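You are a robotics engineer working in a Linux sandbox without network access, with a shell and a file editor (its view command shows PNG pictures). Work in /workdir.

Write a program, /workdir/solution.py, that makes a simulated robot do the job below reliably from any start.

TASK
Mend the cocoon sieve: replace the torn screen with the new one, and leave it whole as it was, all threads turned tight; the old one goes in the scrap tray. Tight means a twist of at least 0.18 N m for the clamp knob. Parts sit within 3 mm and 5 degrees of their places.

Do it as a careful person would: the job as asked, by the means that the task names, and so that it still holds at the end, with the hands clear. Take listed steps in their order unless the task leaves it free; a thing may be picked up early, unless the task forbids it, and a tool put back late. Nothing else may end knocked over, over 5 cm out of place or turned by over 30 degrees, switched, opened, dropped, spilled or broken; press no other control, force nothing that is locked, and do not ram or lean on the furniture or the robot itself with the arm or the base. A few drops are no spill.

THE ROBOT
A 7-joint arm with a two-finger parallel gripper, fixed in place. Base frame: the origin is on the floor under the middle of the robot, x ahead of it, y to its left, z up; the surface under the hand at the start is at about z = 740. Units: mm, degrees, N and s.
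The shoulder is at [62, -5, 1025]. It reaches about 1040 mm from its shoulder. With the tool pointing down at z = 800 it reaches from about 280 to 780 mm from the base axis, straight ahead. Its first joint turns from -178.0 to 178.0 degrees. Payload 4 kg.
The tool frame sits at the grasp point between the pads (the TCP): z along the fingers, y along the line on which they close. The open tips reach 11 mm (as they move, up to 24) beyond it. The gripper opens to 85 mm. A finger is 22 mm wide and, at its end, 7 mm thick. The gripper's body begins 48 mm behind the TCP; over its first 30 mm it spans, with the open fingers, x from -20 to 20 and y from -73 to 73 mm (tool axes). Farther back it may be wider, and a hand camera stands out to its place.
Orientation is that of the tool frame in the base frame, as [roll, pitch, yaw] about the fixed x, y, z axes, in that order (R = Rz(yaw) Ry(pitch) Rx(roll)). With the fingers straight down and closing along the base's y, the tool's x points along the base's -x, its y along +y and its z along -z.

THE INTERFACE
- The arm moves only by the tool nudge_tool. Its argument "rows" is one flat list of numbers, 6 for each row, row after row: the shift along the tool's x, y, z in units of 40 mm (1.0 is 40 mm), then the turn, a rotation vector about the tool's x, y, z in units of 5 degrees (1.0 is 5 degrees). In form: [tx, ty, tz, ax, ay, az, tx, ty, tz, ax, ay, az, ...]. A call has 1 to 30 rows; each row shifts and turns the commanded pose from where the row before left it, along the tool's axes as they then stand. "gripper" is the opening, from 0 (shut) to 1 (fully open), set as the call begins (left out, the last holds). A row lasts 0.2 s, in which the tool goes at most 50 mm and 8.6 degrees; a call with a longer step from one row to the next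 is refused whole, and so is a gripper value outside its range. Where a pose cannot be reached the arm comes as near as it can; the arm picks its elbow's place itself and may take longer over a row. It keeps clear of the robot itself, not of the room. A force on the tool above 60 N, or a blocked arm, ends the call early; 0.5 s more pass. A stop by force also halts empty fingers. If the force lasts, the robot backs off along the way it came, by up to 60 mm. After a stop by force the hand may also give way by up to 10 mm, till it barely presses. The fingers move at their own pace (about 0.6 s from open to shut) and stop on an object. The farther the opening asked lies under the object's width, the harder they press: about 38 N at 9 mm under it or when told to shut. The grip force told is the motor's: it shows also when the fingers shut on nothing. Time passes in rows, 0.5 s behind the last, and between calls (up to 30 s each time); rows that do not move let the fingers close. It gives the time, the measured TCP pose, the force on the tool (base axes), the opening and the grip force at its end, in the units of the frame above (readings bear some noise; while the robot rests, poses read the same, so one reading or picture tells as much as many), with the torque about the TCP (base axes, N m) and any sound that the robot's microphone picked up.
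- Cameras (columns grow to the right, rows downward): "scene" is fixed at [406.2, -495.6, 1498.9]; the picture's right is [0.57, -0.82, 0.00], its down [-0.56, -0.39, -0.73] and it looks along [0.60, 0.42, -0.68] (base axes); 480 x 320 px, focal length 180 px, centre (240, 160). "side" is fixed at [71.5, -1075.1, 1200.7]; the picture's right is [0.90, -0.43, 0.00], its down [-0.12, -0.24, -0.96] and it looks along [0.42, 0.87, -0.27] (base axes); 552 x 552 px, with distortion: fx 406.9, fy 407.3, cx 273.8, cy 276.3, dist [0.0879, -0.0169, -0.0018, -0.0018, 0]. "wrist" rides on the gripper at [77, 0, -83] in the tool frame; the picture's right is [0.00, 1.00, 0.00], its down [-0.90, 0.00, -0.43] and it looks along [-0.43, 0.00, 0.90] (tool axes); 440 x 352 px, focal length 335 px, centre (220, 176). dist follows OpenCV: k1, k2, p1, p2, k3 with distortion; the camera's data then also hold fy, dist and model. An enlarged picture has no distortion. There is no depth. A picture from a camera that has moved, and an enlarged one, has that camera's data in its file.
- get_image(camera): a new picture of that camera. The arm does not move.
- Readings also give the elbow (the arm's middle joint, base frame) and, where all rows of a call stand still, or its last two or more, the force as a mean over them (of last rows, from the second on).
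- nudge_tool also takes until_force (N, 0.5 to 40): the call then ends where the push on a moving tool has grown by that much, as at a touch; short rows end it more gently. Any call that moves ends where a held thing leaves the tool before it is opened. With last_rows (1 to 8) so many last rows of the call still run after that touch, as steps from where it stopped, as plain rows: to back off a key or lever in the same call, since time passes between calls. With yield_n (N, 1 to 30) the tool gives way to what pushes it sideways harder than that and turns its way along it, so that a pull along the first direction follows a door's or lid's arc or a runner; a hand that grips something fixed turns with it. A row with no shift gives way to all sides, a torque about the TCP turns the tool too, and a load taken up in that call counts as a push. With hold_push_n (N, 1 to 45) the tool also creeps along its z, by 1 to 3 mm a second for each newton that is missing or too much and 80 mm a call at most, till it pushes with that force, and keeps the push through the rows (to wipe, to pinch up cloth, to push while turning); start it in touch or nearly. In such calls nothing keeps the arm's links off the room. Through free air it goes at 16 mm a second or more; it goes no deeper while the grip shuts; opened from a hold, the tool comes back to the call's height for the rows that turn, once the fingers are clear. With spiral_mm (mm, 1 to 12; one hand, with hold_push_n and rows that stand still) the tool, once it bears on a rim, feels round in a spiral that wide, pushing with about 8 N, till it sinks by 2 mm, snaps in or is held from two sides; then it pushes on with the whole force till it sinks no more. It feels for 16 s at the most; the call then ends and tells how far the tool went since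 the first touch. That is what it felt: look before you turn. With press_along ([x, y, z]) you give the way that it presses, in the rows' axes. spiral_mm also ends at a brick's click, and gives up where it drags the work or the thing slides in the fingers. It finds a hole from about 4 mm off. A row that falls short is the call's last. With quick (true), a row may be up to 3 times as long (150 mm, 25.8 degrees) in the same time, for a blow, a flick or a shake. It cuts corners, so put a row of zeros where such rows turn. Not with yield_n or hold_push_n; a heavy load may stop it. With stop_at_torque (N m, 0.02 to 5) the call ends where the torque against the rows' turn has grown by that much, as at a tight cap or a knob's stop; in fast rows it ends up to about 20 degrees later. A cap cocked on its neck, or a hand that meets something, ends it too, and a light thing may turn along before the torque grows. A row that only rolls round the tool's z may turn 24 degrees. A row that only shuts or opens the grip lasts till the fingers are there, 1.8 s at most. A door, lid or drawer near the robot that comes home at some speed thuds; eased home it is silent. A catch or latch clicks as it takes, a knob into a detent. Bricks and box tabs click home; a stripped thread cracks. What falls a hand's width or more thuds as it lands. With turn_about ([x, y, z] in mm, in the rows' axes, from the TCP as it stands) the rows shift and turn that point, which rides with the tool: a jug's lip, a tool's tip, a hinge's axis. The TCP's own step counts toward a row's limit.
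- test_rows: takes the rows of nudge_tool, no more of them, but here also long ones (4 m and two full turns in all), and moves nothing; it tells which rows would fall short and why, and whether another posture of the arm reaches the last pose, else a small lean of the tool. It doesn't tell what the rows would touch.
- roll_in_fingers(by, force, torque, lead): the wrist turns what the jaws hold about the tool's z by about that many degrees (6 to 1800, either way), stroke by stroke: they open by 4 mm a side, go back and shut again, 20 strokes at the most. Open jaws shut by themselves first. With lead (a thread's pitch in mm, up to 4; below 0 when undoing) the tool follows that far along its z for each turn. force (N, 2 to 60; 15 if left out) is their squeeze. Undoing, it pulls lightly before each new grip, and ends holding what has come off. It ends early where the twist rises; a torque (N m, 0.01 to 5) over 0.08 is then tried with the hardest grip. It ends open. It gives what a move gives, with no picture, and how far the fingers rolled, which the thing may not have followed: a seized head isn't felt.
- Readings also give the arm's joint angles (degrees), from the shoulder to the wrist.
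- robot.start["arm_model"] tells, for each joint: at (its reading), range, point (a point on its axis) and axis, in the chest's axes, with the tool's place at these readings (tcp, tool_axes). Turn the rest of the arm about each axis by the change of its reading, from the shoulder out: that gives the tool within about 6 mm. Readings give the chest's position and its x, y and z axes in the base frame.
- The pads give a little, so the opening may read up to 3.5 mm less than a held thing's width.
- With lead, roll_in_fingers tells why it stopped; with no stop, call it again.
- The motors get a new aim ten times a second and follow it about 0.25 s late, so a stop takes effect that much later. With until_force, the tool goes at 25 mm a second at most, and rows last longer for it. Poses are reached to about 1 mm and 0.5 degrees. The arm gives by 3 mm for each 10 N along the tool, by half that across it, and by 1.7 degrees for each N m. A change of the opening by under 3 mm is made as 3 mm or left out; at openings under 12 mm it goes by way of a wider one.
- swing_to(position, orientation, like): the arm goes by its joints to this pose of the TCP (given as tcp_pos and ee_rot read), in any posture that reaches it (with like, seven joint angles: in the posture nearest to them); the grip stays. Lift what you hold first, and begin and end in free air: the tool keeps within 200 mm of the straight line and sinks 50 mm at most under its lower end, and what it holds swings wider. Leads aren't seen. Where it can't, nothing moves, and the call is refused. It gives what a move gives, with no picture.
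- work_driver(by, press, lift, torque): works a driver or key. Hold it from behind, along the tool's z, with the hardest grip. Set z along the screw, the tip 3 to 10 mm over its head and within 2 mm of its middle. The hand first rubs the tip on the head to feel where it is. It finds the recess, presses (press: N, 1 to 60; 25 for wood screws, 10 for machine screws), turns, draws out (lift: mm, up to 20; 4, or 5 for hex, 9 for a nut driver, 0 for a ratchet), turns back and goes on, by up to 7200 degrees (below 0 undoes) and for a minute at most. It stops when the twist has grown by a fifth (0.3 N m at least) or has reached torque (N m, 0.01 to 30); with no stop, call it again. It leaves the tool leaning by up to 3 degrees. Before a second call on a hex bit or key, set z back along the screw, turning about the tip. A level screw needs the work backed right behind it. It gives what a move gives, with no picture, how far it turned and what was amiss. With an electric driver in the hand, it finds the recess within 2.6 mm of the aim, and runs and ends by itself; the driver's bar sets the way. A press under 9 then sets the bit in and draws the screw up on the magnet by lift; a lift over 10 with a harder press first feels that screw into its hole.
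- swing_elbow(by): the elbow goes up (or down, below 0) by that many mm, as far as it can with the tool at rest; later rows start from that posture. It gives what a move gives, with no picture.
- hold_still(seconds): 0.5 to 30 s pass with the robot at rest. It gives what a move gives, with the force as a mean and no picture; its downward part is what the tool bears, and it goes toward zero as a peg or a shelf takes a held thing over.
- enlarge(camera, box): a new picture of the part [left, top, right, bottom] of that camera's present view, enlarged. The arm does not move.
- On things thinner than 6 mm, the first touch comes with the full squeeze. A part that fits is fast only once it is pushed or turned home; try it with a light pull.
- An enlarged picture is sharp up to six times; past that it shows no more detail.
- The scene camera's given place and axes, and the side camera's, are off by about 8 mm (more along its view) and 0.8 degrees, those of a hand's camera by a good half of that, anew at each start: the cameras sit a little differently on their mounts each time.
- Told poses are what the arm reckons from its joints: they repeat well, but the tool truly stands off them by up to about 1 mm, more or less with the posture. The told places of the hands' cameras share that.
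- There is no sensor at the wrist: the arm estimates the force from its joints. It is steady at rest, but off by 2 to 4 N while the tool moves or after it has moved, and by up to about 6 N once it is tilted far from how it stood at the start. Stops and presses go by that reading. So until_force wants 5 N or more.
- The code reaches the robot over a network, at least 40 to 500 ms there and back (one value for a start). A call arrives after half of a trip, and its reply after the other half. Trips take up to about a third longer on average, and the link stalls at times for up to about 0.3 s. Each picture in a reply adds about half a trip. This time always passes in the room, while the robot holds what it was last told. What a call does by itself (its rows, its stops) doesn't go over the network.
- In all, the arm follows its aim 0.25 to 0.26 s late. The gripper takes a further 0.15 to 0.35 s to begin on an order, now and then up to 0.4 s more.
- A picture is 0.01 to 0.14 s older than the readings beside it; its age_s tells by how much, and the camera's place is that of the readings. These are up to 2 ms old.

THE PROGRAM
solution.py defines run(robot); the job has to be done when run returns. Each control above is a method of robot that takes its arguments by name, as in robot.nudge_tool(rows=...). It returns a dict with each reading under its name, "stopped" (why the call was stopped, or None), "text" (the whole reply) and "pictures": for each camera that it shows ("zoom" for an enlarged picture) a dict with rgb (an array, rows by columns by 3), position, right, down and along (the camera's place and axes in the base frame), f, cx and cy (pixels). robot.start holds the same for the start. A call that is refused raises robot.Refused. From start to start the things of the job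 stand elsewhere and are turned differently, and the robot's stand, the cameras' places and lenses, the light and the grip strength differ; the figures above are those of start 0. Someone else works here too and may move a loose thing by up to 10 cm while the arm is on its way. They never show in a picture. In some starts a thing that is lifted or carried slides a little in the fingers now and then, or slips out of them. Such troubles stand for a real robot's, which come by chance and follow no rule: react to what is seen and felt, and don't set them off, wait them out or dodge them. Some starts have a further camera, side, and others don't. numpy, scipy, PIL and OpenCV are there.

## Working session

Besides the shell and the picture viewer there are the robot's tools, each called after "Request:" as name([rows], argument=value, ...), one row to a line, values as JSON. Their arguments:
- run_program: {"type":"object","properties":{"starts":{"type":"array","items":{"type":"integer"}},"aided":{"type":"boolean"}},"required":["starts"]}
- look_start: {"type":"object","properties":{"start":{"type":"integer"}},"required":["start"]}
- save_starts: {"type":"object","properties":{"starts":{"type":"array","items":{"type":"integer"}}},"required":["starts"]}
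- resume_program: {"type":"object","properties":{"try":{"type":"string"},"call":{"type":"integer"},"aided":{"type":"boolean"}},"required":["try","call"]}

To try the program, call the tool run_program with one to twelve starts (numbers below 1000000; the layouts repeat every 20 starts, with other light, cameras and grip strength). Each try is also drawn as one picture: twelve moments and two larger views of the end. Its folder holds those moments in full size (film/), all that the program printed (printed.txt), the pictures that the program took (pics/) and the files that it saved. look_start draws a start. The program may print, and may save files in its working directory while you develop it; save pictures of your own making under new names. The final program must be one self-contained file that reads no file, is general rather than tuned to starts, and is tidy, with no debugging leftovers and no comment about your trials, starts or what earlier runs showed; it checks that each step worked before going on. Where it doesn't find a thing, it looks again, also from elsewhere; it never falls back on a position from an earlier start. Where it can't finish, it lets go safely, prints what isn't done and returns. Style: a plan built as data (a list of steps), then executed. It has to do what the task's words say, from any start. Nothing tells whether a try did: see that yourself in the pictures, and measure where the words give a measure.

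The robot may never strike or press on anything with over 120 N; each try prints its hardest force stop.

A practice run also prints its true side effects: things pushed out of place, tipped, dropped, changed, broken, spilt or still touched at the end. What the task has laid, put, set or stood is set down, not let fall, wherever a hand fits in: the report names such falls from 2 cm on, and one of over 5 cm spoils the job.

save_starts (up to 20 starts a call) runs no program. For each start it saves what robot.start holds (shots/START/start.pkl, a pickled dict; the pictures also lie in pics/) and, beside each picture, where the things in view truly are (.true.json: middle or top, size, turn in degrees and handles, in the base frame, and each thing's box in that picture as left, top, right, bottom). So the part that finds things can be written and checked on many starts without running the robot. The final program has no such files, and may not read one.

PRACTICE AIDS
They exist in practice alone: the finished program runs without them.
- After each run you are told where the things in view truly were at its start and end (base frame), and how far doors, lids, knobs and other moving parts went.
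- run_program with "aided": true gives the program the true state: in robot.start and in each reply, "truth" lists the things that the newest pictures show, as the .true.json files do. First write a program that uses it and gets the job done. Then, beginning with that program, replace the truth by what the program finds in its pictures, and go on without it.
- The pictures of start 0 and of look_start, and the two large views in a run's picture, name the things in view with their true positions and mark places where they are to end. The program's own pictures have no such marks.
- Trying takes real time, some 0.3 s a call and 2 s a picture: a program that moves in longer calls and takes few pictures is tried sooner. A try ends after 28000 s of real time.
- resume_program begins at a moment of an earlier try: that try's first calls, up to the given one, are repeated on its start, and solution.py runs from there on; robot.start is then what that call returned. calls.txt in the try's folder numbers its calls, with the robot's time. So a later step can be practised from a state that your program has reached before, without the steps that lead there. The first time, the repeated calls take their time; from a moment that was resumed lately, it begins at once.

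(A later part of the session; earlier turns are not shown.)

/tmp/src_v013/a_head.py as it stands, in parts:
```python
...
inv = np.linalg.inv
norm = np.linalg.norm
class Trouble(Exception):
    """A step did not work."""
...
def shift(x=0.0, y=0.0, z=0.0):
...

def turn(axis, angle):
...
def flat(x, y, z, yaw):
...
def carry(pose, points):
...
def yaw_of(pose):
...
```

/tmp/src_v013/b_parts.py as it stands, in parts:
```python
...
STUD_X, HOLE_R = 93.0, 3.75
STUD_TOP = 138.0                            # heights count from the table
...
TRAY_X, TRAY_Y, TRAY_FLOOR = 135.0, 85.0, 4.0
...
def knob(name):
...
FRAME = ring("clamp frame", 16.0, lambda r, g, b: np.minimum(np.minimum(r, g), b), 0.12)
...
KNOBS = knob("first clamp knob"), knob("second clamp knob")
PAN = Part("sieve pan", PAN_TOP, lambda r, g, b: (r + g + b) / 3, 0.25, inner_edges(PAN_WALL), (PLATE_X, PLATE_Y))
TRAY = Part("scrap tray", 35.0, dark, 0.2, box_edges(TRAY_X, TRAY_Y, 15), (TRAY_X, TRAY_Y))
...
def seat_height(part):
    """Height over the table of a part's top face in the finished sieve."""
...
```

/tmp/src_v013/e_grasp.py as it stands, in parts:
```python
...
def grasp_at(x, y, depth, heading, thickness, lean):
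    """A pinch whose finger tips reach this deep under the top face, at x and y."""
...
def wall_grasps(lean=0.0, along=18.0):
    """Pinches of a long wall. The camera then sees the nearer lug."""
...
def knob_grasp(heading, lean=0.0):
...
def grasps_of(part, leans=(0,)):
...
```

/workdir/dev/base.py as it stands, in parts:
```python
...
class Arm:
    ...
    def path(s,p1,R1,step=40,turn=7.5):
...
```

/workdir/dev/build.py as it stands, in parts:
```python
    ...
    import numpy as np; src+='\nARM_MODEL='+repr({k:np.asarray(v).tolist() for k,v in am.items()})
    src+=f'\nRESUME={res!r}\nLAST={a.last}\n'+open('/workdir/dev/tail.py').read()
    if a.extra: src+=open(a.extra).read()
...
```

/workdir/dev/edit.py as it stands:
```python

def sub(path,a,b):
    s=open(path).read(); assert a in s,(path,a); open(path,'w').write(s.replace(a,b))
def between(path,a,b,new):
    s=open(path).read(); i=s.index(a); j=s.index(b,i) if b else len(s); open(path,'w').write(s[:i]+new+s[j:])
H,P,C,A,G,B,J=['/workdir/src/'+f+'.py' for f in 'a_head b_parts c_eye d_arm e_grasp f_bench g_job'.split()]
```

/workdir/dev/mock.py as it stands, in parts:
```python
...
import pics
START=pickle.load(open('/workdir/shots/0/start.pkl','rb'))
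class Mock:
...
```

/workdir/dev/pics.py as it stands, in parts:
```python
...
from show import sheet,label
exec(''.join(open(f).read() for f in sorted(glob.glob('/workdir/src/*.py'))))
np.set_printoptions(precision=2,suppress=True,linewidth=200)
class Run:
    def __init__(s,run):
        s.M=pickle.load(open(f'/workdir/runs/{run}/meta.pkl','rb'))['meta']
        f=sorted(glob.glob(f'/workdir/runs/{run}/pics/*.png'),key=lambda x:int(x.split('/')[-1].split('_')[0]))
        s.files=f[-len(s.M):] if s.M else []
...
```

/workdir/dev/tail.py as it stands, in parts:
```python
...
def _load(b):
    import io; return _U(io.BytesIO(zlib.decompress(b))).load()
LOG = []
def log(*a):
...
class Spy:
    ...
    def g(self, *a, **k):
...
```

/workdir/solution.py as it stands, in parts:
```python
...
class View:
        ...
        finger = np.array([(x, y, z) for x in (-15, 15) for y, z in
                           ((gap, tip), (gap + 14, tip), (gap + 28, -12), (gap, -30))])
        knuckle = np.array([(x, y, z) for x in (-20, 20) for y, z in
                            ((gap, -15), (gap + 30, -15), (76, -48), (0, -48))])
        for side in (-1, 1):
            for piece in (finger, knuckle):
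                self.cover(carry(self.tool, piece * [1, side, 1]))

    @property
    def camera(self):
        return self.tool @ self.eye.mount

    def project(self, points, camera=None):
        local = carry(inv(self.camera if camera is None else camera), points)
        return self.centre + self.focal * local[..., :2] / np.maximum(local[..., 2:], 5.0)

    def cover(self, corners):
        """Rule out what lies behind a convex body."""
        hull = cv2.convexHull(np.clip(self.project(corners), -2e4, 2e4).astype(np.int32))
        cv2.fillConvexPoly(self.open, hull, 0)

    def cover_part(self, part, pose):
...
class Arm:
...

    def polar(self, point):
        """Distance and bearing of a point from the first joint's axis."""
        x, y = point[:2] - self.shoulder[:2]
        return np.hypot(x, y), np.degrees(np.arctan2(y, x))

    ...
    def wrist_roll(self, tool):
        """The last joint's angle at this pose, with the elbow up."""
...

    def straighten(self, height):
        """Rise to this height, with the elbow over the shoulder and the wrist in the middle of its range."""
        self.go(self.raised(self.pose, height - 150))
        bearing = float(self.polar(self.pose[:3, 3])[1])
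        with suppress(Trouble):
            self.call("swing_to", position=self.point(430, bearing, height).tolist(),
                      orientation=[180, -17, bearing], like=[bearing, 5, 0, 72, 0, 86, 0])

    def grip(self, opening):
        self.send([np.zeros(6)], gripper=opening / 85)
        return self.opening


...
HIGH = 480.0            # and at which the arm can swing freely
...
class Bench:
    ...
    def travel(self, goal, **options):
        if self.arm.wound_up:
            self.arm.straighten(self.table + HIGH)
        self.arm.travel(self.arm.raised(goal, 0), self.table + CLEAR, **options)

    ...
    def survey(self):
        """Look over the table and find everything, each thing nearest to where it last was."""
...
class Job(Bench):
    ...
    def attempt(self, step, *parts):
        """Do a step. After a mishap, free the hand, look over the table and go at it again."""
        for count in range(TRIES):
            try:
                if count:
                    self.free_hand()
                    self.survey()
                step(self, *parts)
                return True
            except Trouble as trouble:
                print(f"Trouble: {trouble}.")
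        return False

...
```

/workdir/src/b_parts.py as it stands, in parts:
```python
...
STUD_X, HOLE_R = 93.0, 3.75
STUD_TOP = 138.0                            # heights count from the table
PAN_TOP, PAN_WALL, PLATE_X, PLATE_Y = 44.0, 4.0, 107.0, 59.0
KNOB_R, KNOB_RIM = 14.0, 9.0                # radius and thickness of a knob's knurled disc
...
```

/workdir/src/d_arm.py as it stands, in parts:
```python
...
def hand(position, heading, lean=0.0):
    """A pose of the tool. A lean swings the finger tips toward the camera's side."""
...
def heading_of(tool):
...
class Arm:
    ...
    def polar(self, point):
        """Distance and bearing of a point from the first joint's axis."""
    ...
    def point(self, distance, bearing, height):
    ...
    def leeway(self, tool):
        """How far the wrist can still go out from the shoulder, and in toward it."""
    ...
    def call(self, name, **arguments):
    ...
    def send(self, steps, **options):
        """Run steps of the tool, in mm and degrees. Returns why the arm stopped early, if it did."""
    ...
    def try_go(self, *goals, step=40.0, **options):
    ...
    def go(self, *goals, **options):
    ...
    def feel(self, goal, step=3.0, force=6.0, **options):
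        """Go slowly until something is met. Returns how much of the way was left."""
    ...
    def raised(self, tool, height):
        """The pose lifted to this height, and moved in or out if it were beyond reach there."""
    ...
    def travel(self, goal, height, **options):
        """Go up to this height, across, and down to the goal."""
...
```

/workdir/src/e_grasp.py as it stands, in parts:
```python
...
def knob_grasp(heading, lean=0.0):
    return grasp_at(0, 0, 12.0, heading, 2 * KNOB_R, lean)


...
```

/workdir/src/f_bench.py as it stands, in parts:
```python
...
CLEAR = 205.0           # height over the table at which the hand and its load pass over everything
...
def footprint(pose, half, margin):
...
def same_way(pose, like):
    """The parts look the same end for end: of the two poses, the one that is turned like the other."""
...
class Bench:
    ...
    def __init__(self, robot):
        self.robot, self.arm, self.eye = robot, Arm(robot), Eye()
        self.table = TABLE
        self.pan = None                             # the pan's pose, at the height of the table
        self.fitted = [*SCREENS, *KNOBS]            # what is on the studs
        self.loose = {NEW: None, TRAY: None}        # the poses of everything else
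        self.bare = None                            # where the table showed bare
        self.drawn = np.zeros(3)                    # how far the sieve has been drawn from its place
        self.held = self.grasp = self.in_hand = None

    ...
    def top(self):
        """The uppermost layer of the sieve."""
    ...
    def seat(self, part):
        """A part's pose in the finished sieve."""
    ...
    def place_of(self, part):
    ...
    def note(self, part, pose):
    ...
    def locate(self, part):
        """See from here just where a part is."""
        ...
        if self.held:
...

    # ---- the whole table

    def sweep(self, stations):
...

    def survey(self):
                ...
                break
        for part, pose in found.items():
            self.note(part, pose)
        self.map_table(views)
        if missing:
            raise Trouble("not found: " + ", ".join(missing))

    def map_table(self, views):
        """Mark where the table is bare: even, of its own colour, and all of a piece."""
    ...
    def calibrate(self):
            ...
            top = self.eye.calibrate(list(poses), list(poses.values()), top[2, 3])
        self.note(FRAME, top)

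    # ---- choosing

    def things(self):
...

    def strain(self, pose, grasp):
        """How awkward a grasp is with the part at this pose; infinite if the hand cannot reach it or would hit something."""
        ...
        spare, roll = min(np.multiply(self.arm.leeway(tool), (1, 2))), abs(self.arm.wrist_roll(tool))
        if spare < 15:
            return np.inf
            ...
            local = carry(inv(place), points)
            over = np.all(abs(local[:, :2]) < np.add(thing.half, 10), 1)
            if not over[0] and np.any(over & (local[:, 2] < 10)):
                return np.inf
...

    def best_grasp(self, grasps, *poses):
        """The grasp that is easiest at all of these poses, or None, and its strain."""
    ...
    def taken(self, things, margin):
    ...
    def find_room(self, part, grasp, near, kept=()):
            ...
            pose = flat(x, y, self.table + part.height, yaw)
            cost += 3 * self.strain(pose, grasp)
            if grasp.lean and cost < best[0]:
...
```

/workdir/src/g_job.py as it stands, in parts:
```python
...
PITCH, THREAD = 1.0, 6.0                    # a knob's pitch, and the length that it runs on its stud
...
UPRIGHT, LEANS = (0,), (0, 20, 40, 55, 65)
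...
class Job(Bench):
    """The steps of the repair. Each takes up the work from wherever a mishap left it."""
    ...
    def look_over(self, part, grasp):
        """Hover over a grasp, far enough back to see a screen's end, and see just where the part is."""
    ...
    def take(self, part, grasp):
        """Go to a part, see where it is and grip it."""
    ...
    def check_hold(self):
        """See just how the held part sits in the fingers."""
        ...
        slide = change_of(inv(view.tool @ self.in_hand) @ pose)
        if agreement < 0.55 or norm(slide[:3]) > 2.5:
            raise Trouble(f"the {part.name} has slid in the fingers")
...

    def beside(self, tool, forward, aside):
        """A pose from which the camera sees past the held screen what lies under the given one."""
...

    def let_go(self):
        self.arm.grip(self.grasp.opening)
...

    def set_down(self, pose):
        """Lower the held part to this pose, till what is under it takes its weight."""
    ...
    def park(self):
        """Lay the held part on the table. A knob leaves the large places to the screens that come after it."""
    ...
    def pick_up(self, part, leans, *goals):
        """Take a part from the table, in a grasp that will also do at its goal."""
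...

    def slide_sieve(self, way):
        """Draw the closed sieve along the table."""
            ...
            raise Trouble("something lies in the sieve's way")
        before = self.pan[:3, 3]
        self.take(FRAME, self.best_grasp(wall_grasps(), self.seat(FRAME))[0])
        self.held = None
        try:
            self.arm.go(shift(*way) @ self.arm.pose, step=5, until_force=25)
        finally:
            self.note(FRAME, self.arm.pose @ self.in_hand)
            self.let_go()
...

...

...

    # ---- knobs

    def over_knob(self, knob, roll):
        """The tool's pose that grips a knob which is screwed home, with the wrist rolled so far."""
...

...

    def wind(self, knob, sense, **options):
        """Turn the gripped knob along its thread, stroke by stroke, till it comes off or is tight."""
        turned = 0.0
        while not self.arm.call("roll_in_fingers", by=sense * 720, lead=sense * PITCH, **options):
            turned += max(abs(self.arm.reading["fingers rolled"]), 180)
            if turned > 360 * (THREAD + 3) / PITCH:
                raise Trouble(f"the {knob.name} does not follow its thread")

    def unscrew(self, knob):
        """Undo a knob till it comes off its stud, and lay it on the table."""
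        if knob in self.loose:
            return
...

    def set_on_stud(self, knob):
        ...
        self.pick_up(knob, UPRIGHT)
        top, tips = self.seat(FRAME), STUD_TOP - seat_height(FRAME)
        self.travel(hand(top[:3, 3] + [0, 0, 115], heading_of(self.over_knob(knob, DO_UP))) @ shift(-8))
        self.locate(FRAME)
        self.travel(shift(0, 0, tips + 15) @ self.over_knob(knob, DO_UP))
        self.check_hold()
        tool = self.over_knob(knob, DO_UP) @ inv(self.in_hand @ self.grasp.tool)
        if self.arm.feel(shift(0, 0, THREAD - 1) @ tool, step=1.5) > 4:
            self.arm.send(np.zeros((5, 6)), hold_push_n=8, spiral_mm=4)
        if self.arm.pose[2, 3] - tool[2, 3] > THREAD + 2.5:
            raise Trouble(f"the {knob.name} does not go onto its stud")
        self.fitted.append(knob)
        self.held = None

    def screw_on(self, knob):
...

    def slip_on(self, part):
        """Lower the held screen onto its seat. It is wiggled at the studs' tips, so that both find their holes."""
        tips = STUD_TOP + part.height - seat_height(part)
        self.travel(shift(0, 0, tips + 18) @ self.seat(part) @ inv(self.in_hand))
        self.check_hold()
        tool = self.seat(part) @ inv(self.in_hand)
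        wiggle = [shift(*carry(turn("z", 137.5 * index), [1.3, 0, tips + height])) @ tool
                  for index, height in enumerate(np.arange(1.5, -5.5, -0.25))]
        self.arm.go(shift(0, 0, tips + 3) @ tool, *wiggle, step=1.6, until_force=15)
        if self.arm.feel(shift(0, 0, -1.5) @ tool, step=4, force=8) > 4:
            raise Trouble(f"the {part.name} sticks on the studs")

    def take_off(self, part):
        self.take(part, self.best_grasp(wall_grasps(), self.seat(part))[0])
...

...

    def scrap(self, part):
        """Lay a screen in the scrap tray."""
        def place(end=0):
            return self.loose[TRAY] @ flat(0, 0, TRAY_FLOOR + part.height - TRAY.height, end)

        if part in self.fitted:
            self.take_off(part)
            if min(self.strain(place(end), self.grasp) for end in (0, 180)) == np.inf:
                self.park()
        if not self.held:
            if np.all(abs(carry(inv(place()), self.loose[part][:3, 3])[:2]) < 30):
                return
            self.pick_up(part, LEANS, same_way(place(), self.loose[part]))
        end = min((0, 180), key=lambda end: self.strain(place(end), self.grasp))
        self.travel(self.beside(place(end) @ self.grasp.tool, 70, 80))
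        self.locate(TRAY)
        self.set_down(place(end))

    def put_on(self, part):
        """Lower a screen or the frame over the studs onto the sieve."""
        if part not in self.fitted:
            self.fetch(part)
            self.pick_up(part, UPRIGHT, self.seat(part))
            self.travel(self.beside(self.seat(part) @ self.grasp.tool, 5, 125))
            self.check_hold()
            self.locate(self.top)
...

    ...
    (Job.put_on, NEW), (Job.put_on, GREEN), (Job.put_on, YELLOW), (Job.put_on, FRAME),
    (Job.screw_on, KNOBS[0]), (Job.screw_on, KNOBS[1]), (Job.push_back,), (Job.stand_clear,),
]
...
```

View /workdir/v.png

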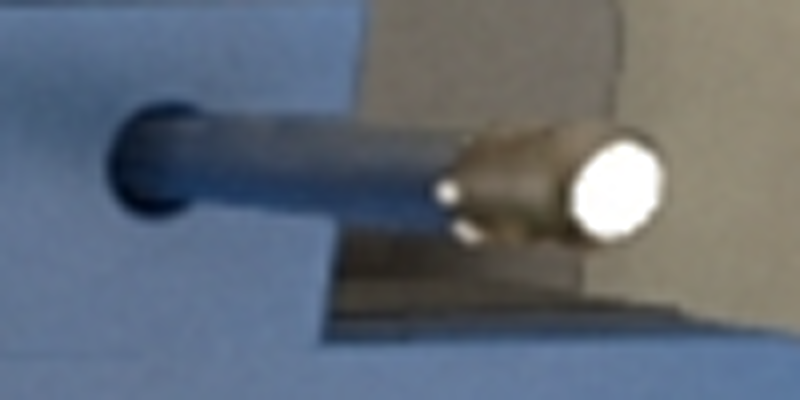

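```bash
cd /workdir; sed -n 160,167p runs/017_start73/log.txt | sed -E "s/[][{}',]//g" | cut -c1-230; sed -n 420,426p runs/017_start73/log.txt | sed -E "s/[][{}',]//g" | cut -c1-200;  echo; grep -n "TROUBLE" -B4 runs/017_start67/log.txt | sed -E "s/[][{}',]//g" | cut -c1-220; echo; python3 dev/lg.py 017_start76 'set_down.*until_force.: 5|fit first|==== step (3|4|5|15)|slide_sieve' 30-240 | cut -c1-200
```

```text
#96 t608.2 close_on<take<take_off<remove  until_force: 6.0 n: 7 sum: -0.7 0.5 19.6 0.3 -0.2 -0.1 309.3 100.4 861.3 -179.8 0.3 39.3 F 0.4 0.8 -0.6 M -0.08 0.09 0.09 w 24.0 J -121 -19 -128 132 -25 38 50  
#97 t609.4 close_on<take<take_off<remove  gripper: 0 n: 1 sum: 0.0 0.0 0.0 0.0 0.0 0.0 309.2 100.4 861.4 -179.8 0.3 39.3 F 0.6 0.5 -0.4 M 0.02 0.12 0.04 w 7.9 J -121 -19 -128 132 -25 38 50  
#98 t612.4 lift<take_off<remove  until_force: 8 n: 12 sum: -0.3 -0.2 -58.0 0.0 0.0 0.0 308.8 100.5 919.5 -179.7 0.2 39.3 F 0.7 1.2 -1.1 M -0.1 0.07 -0.01 w 7.9 J -110 -11 -120 126 -13 49 38  
#99 t615.1 travel<set_down<park<remove  n: 4 sum: -0.5 -0.8 -150.5 0.0 0.0 0.0 308.3 99.9 1069.4 -179.7 0.2 39.3 F 0.5 0.9 -2.2 M -0.03 0.12 0.14 w 7.9 J -101 7 -126 106 5 78 14  
!!!! TROUBLE the arm refused a move (it found no way there; nothing moved)
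#100 t618.2 travel<set_down<park<remove  n: 12 sum: 135.4 -181.2 251.2 -0.3 0.2 15.0 326.3 330.0 818.2 179.8 -0.1 24.3 F 0.3 0.7 -1.7 M 0.07 0.1 0.07 w 7.9 J -105 -39 -139 108 -35 46 8  
#101 t620.6 set_down<park<remove  until_force: 6.0 n: 9 sum: -1.0 -0.3 41.8 0.2 -0.1 0.0 325.8 330.1 776.8 179.8 -0.1 24.3 F -0.1 0.8 -0.6 M 0.05 0.1 -0.07 w 7.9 J -107 -44 -142 110 -40 41 12  
#102 t622.2 set_down<park<remove  until_force: 5 n: 5 sum: -0.6 0.0 4.9 0.2 -0.1 0.0 324.8 330.2 773.1 -179.8 0.2 24.4 F 0.5 1.9 1.2 M -0.41 0.27 0.05 w 7.9 J -107 -44 -143 110 -40 40 13  
#262 pic65 look<locate<set_on_stud<screw_on  TRUTH clamp knob 325.0 42.0 962.0 87.0 2
      spot clamp frame 327.15  50.42 866.   yaw 39.41 tilt 0. 0. s 0.45
      fit clamp frame 326.73  49.76 866.06 yaw 39.47 tilt 0.   0.01 q 0.99
#263 t956.9 travel<set_on_stud<screw_on  n: 4 sum: 81.1 57.9 61.4 0.2 0.1 0.1 398.4 109.7 919.2 -179.8 0.0 78.2 F -0.6 0.7 -0.2 M 0.1 0.05 -0.02 w 27.5 J 2 17 -19 113 7 51 53  
#264 pic66 look<check_hold<set_on_stud<screw_on  TRUTH clamp knob 399.0 109.0 901.0 87.0 2
      fit first clamp knob 398.21 108.77 908.46 yaw 48.19 tilt 0.2  0.11 q 0.50
!!!! TROUBLE the first clamp knob has slid in the fingers

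213-#135 t725.2 travel<scrap  n: 12 sum: 140.5 65.6 -25.9 0.3 0.2 -83.6 726.3 168.6 944.0 -179.9 0.1 93.1 F -2.2 -0.5 -0.1 M 0.1 -0.24 -0.07 w 8.1 J 10 65 -30 19 27 99 74  
214-#136 pic31 look<locate<scrap  TRUTH torn screen 778.0 153.0 922.0 -87.0 0
215-      spot scrap tray 795.47 100.47 774.7  yaw 93.00 tilt 0. 0. s 0.15
216-      fit scrap tray 799.39 101.25 774.7  yaw 93.90 tilt -0.  0. q 0.32
217:!!!! TROUBLE the scrap tray is not where it should be

==== step 3 after call 37 draw_in
#38 travel g 24 n18 -87.7 -68.8 29.7 0 0.2 136.2 583.2 -167.1 946.1 -179.8 0.1 -13.6 F -0.1 1.8 1.5 M -0.11 -0.02 -0.04 w 24.1
#40 close_on n5 89.5 1.3 49.1 -0.2 0 0.2 669.0 -189.6 897.8 179.8 0.1 -14.1 F -0.7 2.1 0.7 M -0.22 -0.07 0.01 w 24.1
#41 close_on uf 6.0 n8 1.2 -1.1 21.0 0.2 0.1 -0.4 670 -188.9 876.9 179.8 0.1 -13.6 F -0.5 1.0 1.9 M -0.1 -0.06 0.13 w 24.1
#42 close_on g 0 n1 0 0 0 0 0 0 670.7 -189.5 876.7 179.7 0.1 -13.7 F -0.5 -0.5 0.8 M -0.26 0.11 0.1 w 7.9
#43 slide_sieve uf 25 n10 -45.0 0.9 0.1 0 0 0 630.6 -179.6 876.8 179.9 -0.5 -14.5 F 7.9 -0.2 0.3 M -0.32 -0.25 -0.48 w 8.3
#44 let_go g 24 n1 0 0 0 0 0 0 630.4 -179.5 876.8 179.9 -0.5 -14.3 F 0.5 2.2 0.1 M -0.1 0.03 0.04 w 24.1
#45 let_go n2 0.3 0.1 -30 0 0 0 626.8 -179.3 907.0 179.7 -0.1 -13.5 F 0.8 1.4 -0.6 M -0.17 0.14 -0.2 w 24.1
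#46 travel g 24 n4 -86.5 -1.4 -39.9 0.3 -0.1 1.0 542.8 -157.1 946.7 -179.9 -0.3 -14.5 F 1.8 1.2 0.7 M -0.08 0.3 -0.03 w 24.1
#47 pic17 look
==== step 4 after call 47 fetch new screen
#56 set_down uf 5 n4 -1.3 0.8 3.5 -0.2 0 0.1 600.9 -298.0 773.9 179.9 -19.9 8.1 F -0.5 2.8 1.8 M -0.16 0.11 -0.32 w 32.0
==== step 5 after call 60 unscrew first clamp knob
fit first clamp knob 716.16 -149.89 881.81 yaw -15.34 q 1.00
fit first clamp knob 716.03 -149.61 881.22 yaw -15.34 q 0.98
#76 set_down uf 5 n5 0.6 1.1 4.3 -0.1 -0.2 0 700.7 -24.1 769.0 -179.9 0.5 72.3 F -1.3 1.6 2.3 M -0.04 -0.28 0.03 w 27.4 STOP stopped in row 5: the force on the tool changed by as much as was asked; th
fit first clamp knob 701.22 -24.2 755.13 yaw 72.30 q 1.00
#97 set_down uf 5 n5 -0.4 0 4.2 -0.1 0 0 450.2 -108.5 767.0 -179.8 -0.1 -102.6 F -1.1 1.0 5.8 M -0.34 -0.04 0.2 w 27.4
#110 set_down uf 5 n5 0.2 0.2 4.4 -0.2 0 -0.3 432.1 -201.7 767.0 179.7 -0.1 0.3 F -0.8 1.2 4.8 M -0.07 -0.22 0.01 w 7.9
#123 set_down uf 5 n5 -0.3 -0.8 4.3 0.3 -0.1 -0.2 480 110.9 773.4 -180 -0.2 -0.4 F -0.9 0.6 2.6 M -0.2 -0.28 0.14 w 7.9
#136 set_down uf 5 n4 -0.1 0.4 3.8 0 -0.3 -0.1 444.4 -357.8 773.0 179.8 0 0 F -0.5 3.3 1.1 M -0.42 0.01 0 w 7.9
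#151 set_down uf 5 n5 0.2 0 4.5 0 0 -0.1 667.1 199.1 776.8 179.9 -0.1 77.5 F -0.5 0.2 4.0 M 0.22 0.06 0.15 w 7.9
==== step 15 after call 231 screw_on first clamp knob
```

```bash
cd /workdir; grep "swing_to\|refused" runs/017_start73/log.txt | sed -E "s/[][{}',]//g" | cut -c1-250; sed -n 167,176p runs/017_start73/log.txt | grep " J " | sed -E "s/[][{}',]//g; s/F .* J/J/" | cut -c1-200; cat > dev/st.py <<'E'
import sys,glob,pickle
exec(''.join(open(f).read() for f in sorted(glob.glob('/workdir/src/*.py'))))
_t=open('/workdir/dev/tail.py').read(); exec(_t[:_t.index('LOG = []')])
def job_at(run,step):
    class R: start=pickle.load(open('/workdir/shots/0/start.pkl','rb')); Refused=KeyError
    j=Job(R); a,b=_load(pickle.load(open(f'/workdir/runs/{run}/meta.pkl','rb'))['states'][step][1]); vars(j).update(a); vars(j.eye).update(b); return j
E
cd dev; python3 - <<'E'
from st import *
for step in (6,15):
    j=job_at('017_start76',step); k=KNOBS[0]; p=j.loose[k]
    print(p[:3,3],yaw_of(p),j.pan[:3,3],[ (round(j.strain(p,g)) if j.strain(p,g)<1e9 else 'x',round(j.arm.leeway(p@g.tool)[0])) for g in grasps_of(k)])
    print([j.strain(j.seat(k),g).round() if j.strain(j.seat(k),g)<1e9 else 'x' for g in grasps_of(k)])
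E
python3 pics.py 3 1.3 017_start73:65,66 017_start67:31
```

```text
#2 t9.8 survey swing_to position: 462.0753631928361 -152.85813956316974 1220.0 orientation: 180 -17 -20.837369747417995 like: -20.837369747417995 5 0 72 0 86 0 461.8 -153.2 1220.3 -179.8 -17.1 -20.7 F -0.4 1.2 -1.4 M -0.18 -0.01 -0.01 w 85.1 J -18 4 
!!!! TROUBLE the arm refused a move (it found no way there; nothing moved)
#106 t634.7 travel<look_over<set_down<park swing_to position: 329.7613043515079 335.1174670018173 1220.0 orientation: 180 -17 51.179195414245086 like: 51.179195414245086 5 0 72 0 86 0 329.7 335.2 1220.0 -179.9 -17.0 50.9 F -0.5 1.6 -1.3 M -0.08 -0.08
#219 t871.6 survey swing_to position: 429.1345525633927 -220.7784641490639 1220.0 orientation: 180 -17 -30.908653856704632 like: -30.908653856704632 5 0 72 0 86 0 429.3 -220.5 1219.8 -179.9 -16.9 -30.9 F -0.5 1.4 -1.2 M -0.24 -0.05 0.04 w 24.0 J -26 
#275 t976.2 survey swing_to position: 452.28418905181337 176.65024411079662 1220.0 orientation: 180 -17 24.24139805257555 like: 24.24139805257555 5 0 72 0 86 0 452.0 176.8 1220.0 -180.0 -17.1 24.4 F 0.4 1.9 -1.4 M -0.08 0.07 -0.05 w 44.4 J 22 5 -3 72
#312 t1039.2 survey swing_to position: 424.15428656545663 229.09187166934421 1220.0 orientation: 180 -17 32.17718189129821 like: 32.17718189129821 5 0 72 0 86 0 424.6 229.5 1219.1 179.8 -17.1 32.4 F -0.8 0.5 0.2 M -0.09 -0.06 0.05 w 43.6 J 31 5 -2 72
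#349 t1099.3 survey swing_to position: 452.5399897891325 176.08105696995727 1220.0 orientation: 180 -17 24.15824912351561 like: 24.15824912351561 5 0 72 0 86 0 453.0 176.3 1220.6 179.8 -17.0 24.2 F 0.2 0.7 -0.9 M 0.01 0.14 -0.04 w 44.0 J 28 5 4 72 0 
#102 t622.2 set_down<park<remove  until_force: 5 n: 5 sum: -0.6 0.0 4.9 0.2 -0.1 0.0 324.8 330.2 773.1 -179.8 0.2 24.4 J -107 -44 -143 110 -40 40 13  
#103 t623.4 let_go<set_down<park<remove  gripper: 24 n: 1 sum: 0.0 0.0 0.0 0.0 0.0 0.0 324.8 329.9 772.1 -179.8 0.2 24.4 J -107 -44 -143 110 -41 40 14  
#104 t624.6 let_go<set_down<park<remove  n: 2 sum: -0.1 -0.1 -30.0 0.0 0.0 0.0 324.6 330.0 802.1 -179.8 0.1 24.4 J -106 -40 -141 109 -37 44 10  
#105 t626.6 travel<look_over<set_down<park  n: 7 sum: -0.5 -0.9 -267.9 0.0 0.0 0.0 325.0 329.2 1070.4 -179.8 0.0 24.4 J -97 -21 -129 83 -17 84 -7  
#106 t634.7 travel<look_over<set_down<park swing_to position: 329.7613043515079 335.1174670018173 1220.0 orientation: 180 -17 51.179195414245086 like: 51.179195414245086 5 0 72 0 86 0 329.7 335.2 1220
#107 t637.5 travel<look_over<set_down<park  gripper: 24 n: 11 sum: -135.9 -21.3 357.4 -4.0 -17.0 26.2 244.1 291.7 842.9 179.8 0.1 24.7 J 55 24 -3 122 3 35 -36  
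[701.22 -24.2  755.13] 72.29999999998222 [ 626.24 -124.96  740.  ] [(0, 92), ('x', 92), ('x', 92), ('x', 92), ('x', 92), ('x', 92), ('x', 92), ('x', 92), ('x', 92), ('x', 92), ('x', 92), ('x', 92)]
[np.float64(50.0), np.float64(50.0), np.float64(50.0), np.float64(54.0), np.float64(69.0), np.float64(84.0), np.float64(209.0), np.float64(97.0), np.float64(72.0), np.float64(57.0), np.float64(50.0), np.float64(50.0)]
[701.22 -24.2  755.13] 72.29999999998222 [ 627.01 -124.6   740.  ] [('x', 92), ('x', 92), ('x', 92), ('x', 92), ('x', 92), ('x', 92), ('x', 92), ('x', 92), ('x', 92), ('x', 92), ('x', 92), ('x', 92)]
[np.float64(51.0), np.float64(51.0), np.float64(51.0), np.float64(55.0), np.float64(70.0), np.float64(85.0), np.float64(210.0), np.float64(97.0), np.float64(72.0), np.float64(57.0), np.float64(51.0), np.float64(51.0)]
```

View /workdir/v.png

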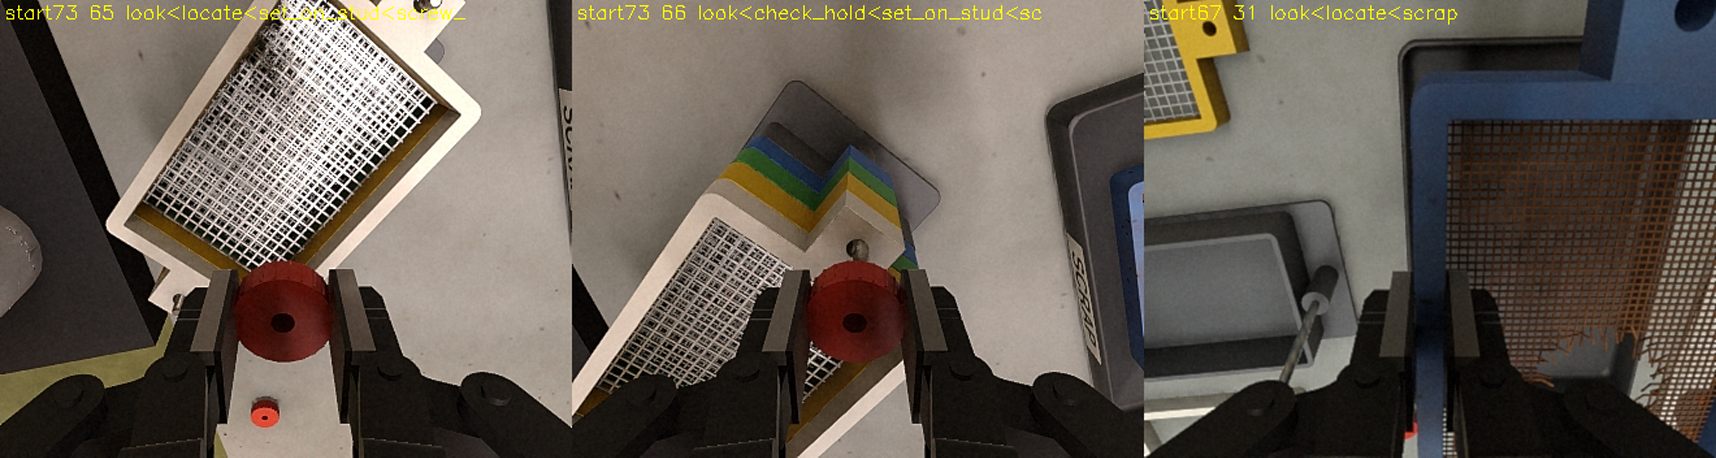

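```bash
cd /workdir; cat > /tmp/e3.py <<'E'
import sys; sys.path.insert(0,'/workdir/dev')
from edit import *
sub(P,'''STUD_TOP = 138.0                            # heights count from the table
''','''STUD_TOP, STUD_PIN = 138.0, 12.0            # heights count from the table; a stud ends in a thinner, threaded pin
''')
sub(G,'grasp_at(0, 0, 12.0,','grasp_at(0, 0, 11.0,')
# ---- bench
sub(B,'''        self.drawn = np.zeros(3)                    # how far the sieve has been drawn from its place
''','')
sub(B,'''        self.pan = None                             # the pan's pose, at the height of the table
''','''        self.pan = self.home = None                 # the pan's pose at the height of the table, and where it belongs
''')
sub(B,'''        for part, pose in found.items():
            self.note(part, pose)
        self.map_table(views)
''','''        before = self.pan
        for part, pose in found.items():
            self.note(part, pose)
        if self.home is not None and norm((self.pan - before)[:2, 3]) > 25:     # someone else has moved the sieve
            self.home = self.pan @ inv(before) @ self.home
        self.map_table(views)
''')
sub(B,'''        self.note(FRAME, top)

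''','''        self.note(FRAME, top)
        self.home = self.pan

''')
sub(B,'''    # ---- the whole table
''','''    def overlook(self, part):
        """See from high above just where a large thing is."""
        distance, bearing = self.arm.polar(self.place_of(part)[:3, 3])
        near = np.clip(distance - 35, 380, 620)
        lean = 25.5 + np.degrees(np.arctan2(distance - 35 - near, 400))
        self.travel(hand(self.arm.point(near, bearing, self.table + 320), bearing, lean), gripper=1.0)
        return self.locate(part)

    # ---- the whole table
''')
sub(B,'def strain(self, pose, grasp):','def strain(self, pose, grasp, margin=6):')
sub(B,'if spare < 15:','if spare < 8 + margin:')
sub(B,'np.add(thing.half, 10), 1)','np.add(thing.half, margin), 1)')
sub(B,'(local[:, 2] < 10)','(local[:, 2] < margin)')
sub(B,'cost += 3 * self.strain(pose, grasp)','cost += 3 * self.strain(pose, grasp, 18)')
# ---- job
sub(J,'if agreement < 0.55 or norm(slide[:3]) > 2.5:','if agreement < (0.3 if part in KNOBS else 0.55) or norm(slide[:3]) > 2.5:')
between(J,'    def beside(self','    def let_go(','')
between(J,'    def slide_sieve(self','    # ---- knobs','''    def slide_sieve(self, goal):
        """Slide the closed sieve along the table to this pose."""
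        if np.any([footprint(shift(*share * (goal - self.pan)[:3, 3]) @ self.pan, PAN.half, 0) & self.taken(self.loose, 0)
                   for share in np.linspace(0.25, 1, 4)]):
            raise Trouble("something lies in the sieve's way")
        self.take(FRAME, self.best_grasp(wall_grasps(), self.seat(FRAME), goal @ shift(0, 0, seat_height(FRAME)))[0])
        self.held = None
        tool = goal @ inv(self.pan) @ self.arm.pose
        for _ in range(2):      # the second go makes up for what the arm gives under the drag
            blocked = self.arm.try_go(tool, step=5, until_force=25)
            if blocked:
                break
        self.note(FRAME, self.arm.pose @ self.in_hand)
        self.let_go()
        self.look_over(FRAME, self.grasp)
        if blocked:
            raise Trouble("the sieve does not slide")

    def draw_in(self):
        """Draw the sieve nearer if the hand cannot stand upright over both knobs."""
        inward = self.arm.point(-1, self.arm.polar(self.pan[:3, 3])[1], 0) - self.arm.point(0, 0, 0)
        shifts = [shift(*length * inward) for length in range(0, 500, 5)]
        spare = np.array([min(self.arm.leeway(one @ self.seat(knob) @ knob_grasp(0).tool)[0] for knob in KNOBS)
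                          for one in shifts])
        if spare[0] < 28:
            self.slide_sieve(shifts[np.argmax(spare > 40)] @ self.pan)

    def put_back(self):
        """Slide the sieve back to where it stood, if the work has moved it."""
        def astray():
            studs = [[STUD_X, 0, 0], [-STUD_X, 0, 0]]
            return norm(carry(self.pan, studs) - carry(self.home, studs), axis=1).max()

        self.look_over(FRAME, self.best_grasp(wall_grasps(), self.seat(FRAME))[0])
        for _ in range(3):
            if astray() > 2.5:
                self.slide_sieve(self.home)
        if astray() > 20:
            raise Trouble("the sieve is not back in its place")

''')
between(J,'    def wind(self','    def unscrew(','''    def wind(self, knob, sense, **options):
        """Turn the gripped knob along its thread, stroke by stroke, till it comes off or is tight."""
        turned, lowest = 0.0, self.over_knob(knob, 0)[2, 3] + 2
        while not self.arm.call("roll_in_fingers", by=sense * 720, lead=sense * PITCH, **options):
            turned += max(abs(self.arm.reading["fingers rolled"]), 180)
            if turned > 360 * (THREAD + 3) / PITCH:
                raise Trouble(f"the {knob.name} does not follow its thread")
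            x, y, z = self.arm.pose[:3, 3]      # keep the hand upright and its finger tips off the frame
            self.arm.go(hand([x, y, max(z, lowest)], heading_of(self.arm.pose)))

''')
between(J,'        if self.arm.feel(shift(0, 0, THREAD - 1) @ tool','        self.fitted.append(knob)','''        self.arm.feel(shift(0, 0, THREAD - 1) @ tool, step=1.5)
        for search in ({}, {"spiral_mm": 3}):
            if self.arm.pose[2, 3] > tool[2, 3] + THREAD + 3:
                self.arm.send(np.zeros((5, 6)), hold_push_n=8, **search)
        if self.arm.pose[2, 3] > tool[2, 3] + THREAD + 3:
            raise Trouble(f"the {knob.name} does not go onto its stud")
''')
sub(J,'tips = self.seat(FRAME), STUD_TOP - seat_height(FRAME)' if False else '        top, tips = self.seat(FRAME), STUD_TOP - seat_height(FRAME)\n        self.travel(hand(top[:3, 3] + [0, 0, 115]','        self.travel(hand(self.seat(FRAME)[:3, 3] + [0, 0, 115]')
sub(J,'shift(0, 0, tips + 15) @ self.over_knob','shift(0, 0, STUD_PIN + 15) @ self.over_knob')
between(J,'    def slip_on(self','    def take_off(','''    def slip_on(self, part):
        """Lower the held screen onto its seat, with a wiggle where it meets the studs' tips and the feet of their pins."""
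        tips = STUD_TOP + part.height - seat_height(part)
        self.travel(shift(0, 0, tips + 18) @ self.seat(part) @ inv(self.in_hand))
        self.check_hold()
        tool = self.seat(part) @ inv(self.in_hand)
        heights = tips + np.r_[np.arange(1.5, -3, -0.35), np.arange(1.5, -4.5, -0.25) - STUD_PIN]
        wiggle = [shift(*carry(turn("z", 137.5 * index), [1.3, 0, height])) @ tool for index, height in enumerate(heights)]
        self.arm.go(shift(0, 0, tips + 3) @ tool, *wiggle, step=1.6, until_force=15)
        if self.arm.feel(shift(0, 0, -1.5) @ tool, step=4, force=8) > 4:
            raise Trouble(f"the {part.name} sticks on the studs")

''')
between(J,'    def scrap(self','    def put_on(','''    def scrap(self, part):
        """Lay a screen in the scrap tray."""
        def place(end=0):
            return self.loose[TRAY] @ flat(0, 0, TRAY_FLOOR + part.height - TRAY.height, end)

        def in_tray():
            return part in self.loose and np.all(abs(carry(inv(place()), self.loose[part][:3, 3])[:2]) < 30)

        self.overlook(TRAY)
        if in_tray():
            return
        if part in self.fitted:
            self.take_off(part)
            if min(self.strain(place(end), self.grasp) for end in (0, 180)) == np.inf:
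                self.park()
        if not self.held:
            self.pick_up(part, LEANS, same_way(place(), self.loose[part]))
        self.set_down(min(place(0), place(180), key=lambda pose: self.strain(pose, self.grasp)))
        self.overlook(TRAY)
        if not in_tray():
            raise Trouble(f"the {part.name} is not in the tray")

''')
sub(J,'''            self.travel(self.beside(self.seat(part) @ self.grasp.tool, 5, 125))
''','''            beside = self.seat(part) @ self.grasp.tool @ shift(5, 125 * np.sign(self.in_hand[1, 3]))
            self.travel(self.arm.raised(beside, self.table + CLEAR))     # where the camera sees the sieve past the screen
''')
sub(J,'(Job.push_back,)','(Job.put_back,)')
E
python3 /tmp/e3.py; cat > dev/x5.py <<'E'

def experiment(job, first):
    a = job.arm; b = float(a.polar(a.pose[:3, 3])[1]); r = a.reading
    log('J', r['joint angles'], r['tcp_pos'], r['ee_rot'])
    like = [b, 5, 0, 72, 0, 86, 0]; h = float(heading_of(a.pose))
    tests = [dict(position=a.point(430, b, 1220).tolist(), orientation=[180, -17, b], like=like),
             dict(position=a.point(430, b, 1220).tolist(), orientation=[180, 0, h], like=like),
             dict(position=a.point(430, b, 1100).tolist(), orientation=[180, 0, h], like=like),
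             dict(position=r['tcp_pos'], orientation=r['ee_rot'], like=like)]
    for t in tests:
        try:
            a.call('swing_to', **t); log('OK')
            a.call('swing_to', position=r['tcp_pos'], orientation=r['ee_rot'], like=r['joint angles']); log('back')
        except Trouble as e: pass
E
python3 dev/build.py --extra dev/x5.py
```

```text
(no output)
```

Request:
resume_program(try="017_start73", call=99, aided=true)

```text
start 73: the program ran to its end; ended at 640 s after 6 calls; force stops 0; side effects: sv coarse is still touched; picture: runs/018_start73/film.png
truly, at the start (base frame, mm): sieve pan middle [339.0, 55.0, 809.0], turned -139.0 degrees; new screen middle [699.0, -376.0, 751.0], turned -93.0 degrees; green screen middle [339.0, 55.0, 817.0], turned -139.0 degrees; yellow screen middle [339.0, 55.0, 839.0], turned -139.0 degrees; clamp frame middle [339.0, 55.0, 858.0], turned -139.0 degrees; clamp knob middle [410.0, 116.0, 873.0], turned -139.0 degrees; clamp knob middle [269.0, -5.0, 873.0], turned -139.0 degrees; torn screen middle [339.0, 55.0, 795.0], turned -139.0 degrees; scrap tray top [614.0, -7.0, 744.0], turned -82.0 degrees; scrap tray middle [614.0, -7.0, 757.0], turned -82.0 degrees
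truly, at the end (base frame, mm): sieve pan middle [328.0, 50.0, 809.0], turned -141.0 degrees; new screen middle [699.0, -376.0, 751.0], turned -93.0 degrees; green screen middle [328.0, 50.0, 817.0], turned -141.0 degrees; yellow screen middle [328.0, 49.0, 1046.0], turned -141.0 degrees; clamp frame middle [379.0, -132.0, 748.0], turned -141.0 degrees; clamp knob middle [473.0, -1.0, 747.0], turned 38.0 degrees; clamp knob middle [245.0, -231.0, 747.0], turned -38.0 degrees; torn screen middle [328.0, 50.0, 795.0], turned -141.0 degrees; scrap tray top [614.0, -7.0, 744.0], turned -82.0 degrees
```

```bash
cd /workdir; sed -E "s/[][{}',]//g; s/([0-9]\.[0-9])[0-9]+/\1/g; s/F .* J/J/" runs/018_start73/log.txt | cut -c1-230; echo; python3 dev/lg.py 017_start73 'wind|lift|close_on.*until|slide' 38-80 J | sed -E 's/ F .* J/ J/' | cut -c1-170
```

```text
J -101.3 6.7 -125.7 105.9 5.3 78.4 13.7 308.6 99.9 1069.5 -179.7 0.2 39.3
!!!! TROUBLE the arm refused a move (it found no way there; nothing moved)
#1 t622.0  swing_to position: 459.2 160.4 1220.0 orientation: 180 0 39.2 like: 21.8 5 0 72 0 86 0 459.0 160.4 1220.6 -179.9 0.0 39.3 J 21 19 -1 52 0 110 17  
OK
#2 t628.4  swing_to position: 308.6 99.9 1069.5 orientation: -179.7 0.2 39.3 like: -101.3 6.7 -125.7 105.9 5.3 78.4 13.7 308.7 99.6 1069.7 -179.5 0.0 39.5 J -94 8 -120 106 7 78 11  
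back
#3 t634.1  swing_to position: 459.2 160.4 1100.0 orientation: 180 0 39.2 like: 21.8 5 0 72 0 86 0 459.2 160.3 1100.1 180.0 0.0 39.3 J 10 17 -16 77 5 87 13  
OK
#4 t639.8  swing_to position: 308.6 99.9 1069.5 orientation: -179.7 0.2 39.3 like: -101.3 6.7 -125.7 105.9 5.3 78.4 13.7 308.8 99.8 1069.3 -179.8 0.2 39.3 J -94 8 -120 106 7 78 11  
back
!!!! TROUBLE the arm refused a move (it found no way there; nothing moved)

#43 close_on uf 6.0 n7 -0.1 -0.2 19.9 0.3 0 0.1 409.6 116.4 892.6 180 0.2 -41.9 J 38 21 26 115 -12 47 -47
#45 wind roll_in_fingers by: -720 lead: -1.0 force: 30 409.7 116.4 894.9 -179.8 -0.8 138.3 J -21 31 -55 112 30 54 89 fingers rolled: -720 strokes: 5
#46 wind roll_in_fingers by: -720 lead: -1.0 force: 30 410.5 116.0 897.5 -179.4 -0.6 138.1 J -23 33 -60 112 34 56 85 fingers rolled: -720 strokes: 6
#47 wind roll_in_fingers by: -720 lead: -1.0 force: 30 410 117.1 899.4 -179.0 -0.7 138.4 J -21 31 -56 111 31 56 89 fingers rolled: -720 strokes: 6
#48 wind roll_in_fingers by: -720 lead: -1.0 force: 30 411.0 116.2 905.2 178.7 -1.0 -111.4 J -30 56 -90 110 56 80 172 STOP it has come off its thread and is still held fi
#50 lift uf 8 n3 0.3 0.3 -15.0 0 0 0 411.0 116.1 920.1 178.7 -0.9 -111.4 J -30 57 -95 109 56 85 171
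#64 close_on uf 6.0 n7 1.6 -0.4 19.9 -0.2 0.3 0 269.0 -6.4 892.4 -179.8 0.2 -61.7 J -114 -38 -73 138 -42 63 6
#66 wind roll_in_fingers by: -720 lead: -1.0 force: 30 267.0 -3.5 894.6 -179.3 0.6 118.2 J -116 -6 -107 138 -8 41 134 fingers rolled: -720 strokes: 5
#67 wind roll_in_fingers by: -720 lead: -1.0 force: 30 263.7 -1.3 896.7 179.7 0.9 117.8 J -109 -3 -102 139 -4 40 127 fingers rolled: -720 strokes: 5
#68 wind roll_in_fingers by: -720 lead: -1.0 force: 30 256.9 -10.8 899.9 178.5 0.5 118.9 J -70 47 -111 140 48 68 49 fingers rolled: -720 strokes: 5
#69 wind roll_in_fingers by: -720 lead: -1.0 force: 30 256.6 -6.2 905.6 -178.8 0.8 -111.2 J -45 75 -133 139 48 104 144 STOP it has come off its thread and is still held f
#71 lift uf 8 n3 -0.2 -0.3 -15.0 0 0 0 256.3 -6.3 920.7 -178.8 0.8 -111.2 J -46 74 -135 138 46 105 145
```

```bash
cd /workdir; cat > /tmp/e4.py <<'E'
import sys; sys.path.insert(0,'/workdir/dev')
from edit import *
between(A,'    def straighten(self','    def grip(','''    def straighten(self, height):
        """Rise to this height, with the elbow over the shoulder. A held part keeps its tilt, or the arm would refuse."""
        self.go(self.raised(self.pose, height - 150))
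        bearing = float(self.polar(self.pose[:3, 3])[1])
        for orientation, roll in (([180, -17, bearing], 0), (self.reading["ee_rot"], float(self.wrist_roll(self.pose)))):
            with suppress(Trouble):
                self.call("swing_to", position=self.point(430, bearing, height).tolist(),
                          orientation=list(orientation), like=[bearing, 5, 0, 72, 0, 86, roll])
                return

''')
between(A,'    @property\n    def wound_up','    def polar(','''    @property
    def twist(self):
        """How far the upper arm is turned from the posture with the elbow over the shoulder."""
        return abs(self.reading["joint angles"][2])

''')
sub(B,'if self.arm.wound_up:','if self.arm.twist > 110:')
sub(J,'''                    self.survey()
                step(self''','''                    self.survey()
                elif self.arm.twist > 40:
                    self.arm.straighten(self.table + HIGH)
                step(self''')
E
python3 /tmp/e4.py; python3 dev/build.py; python3 -m pyflakes solution.py 2>/dev/null | head; nproc
```

```text
2
```

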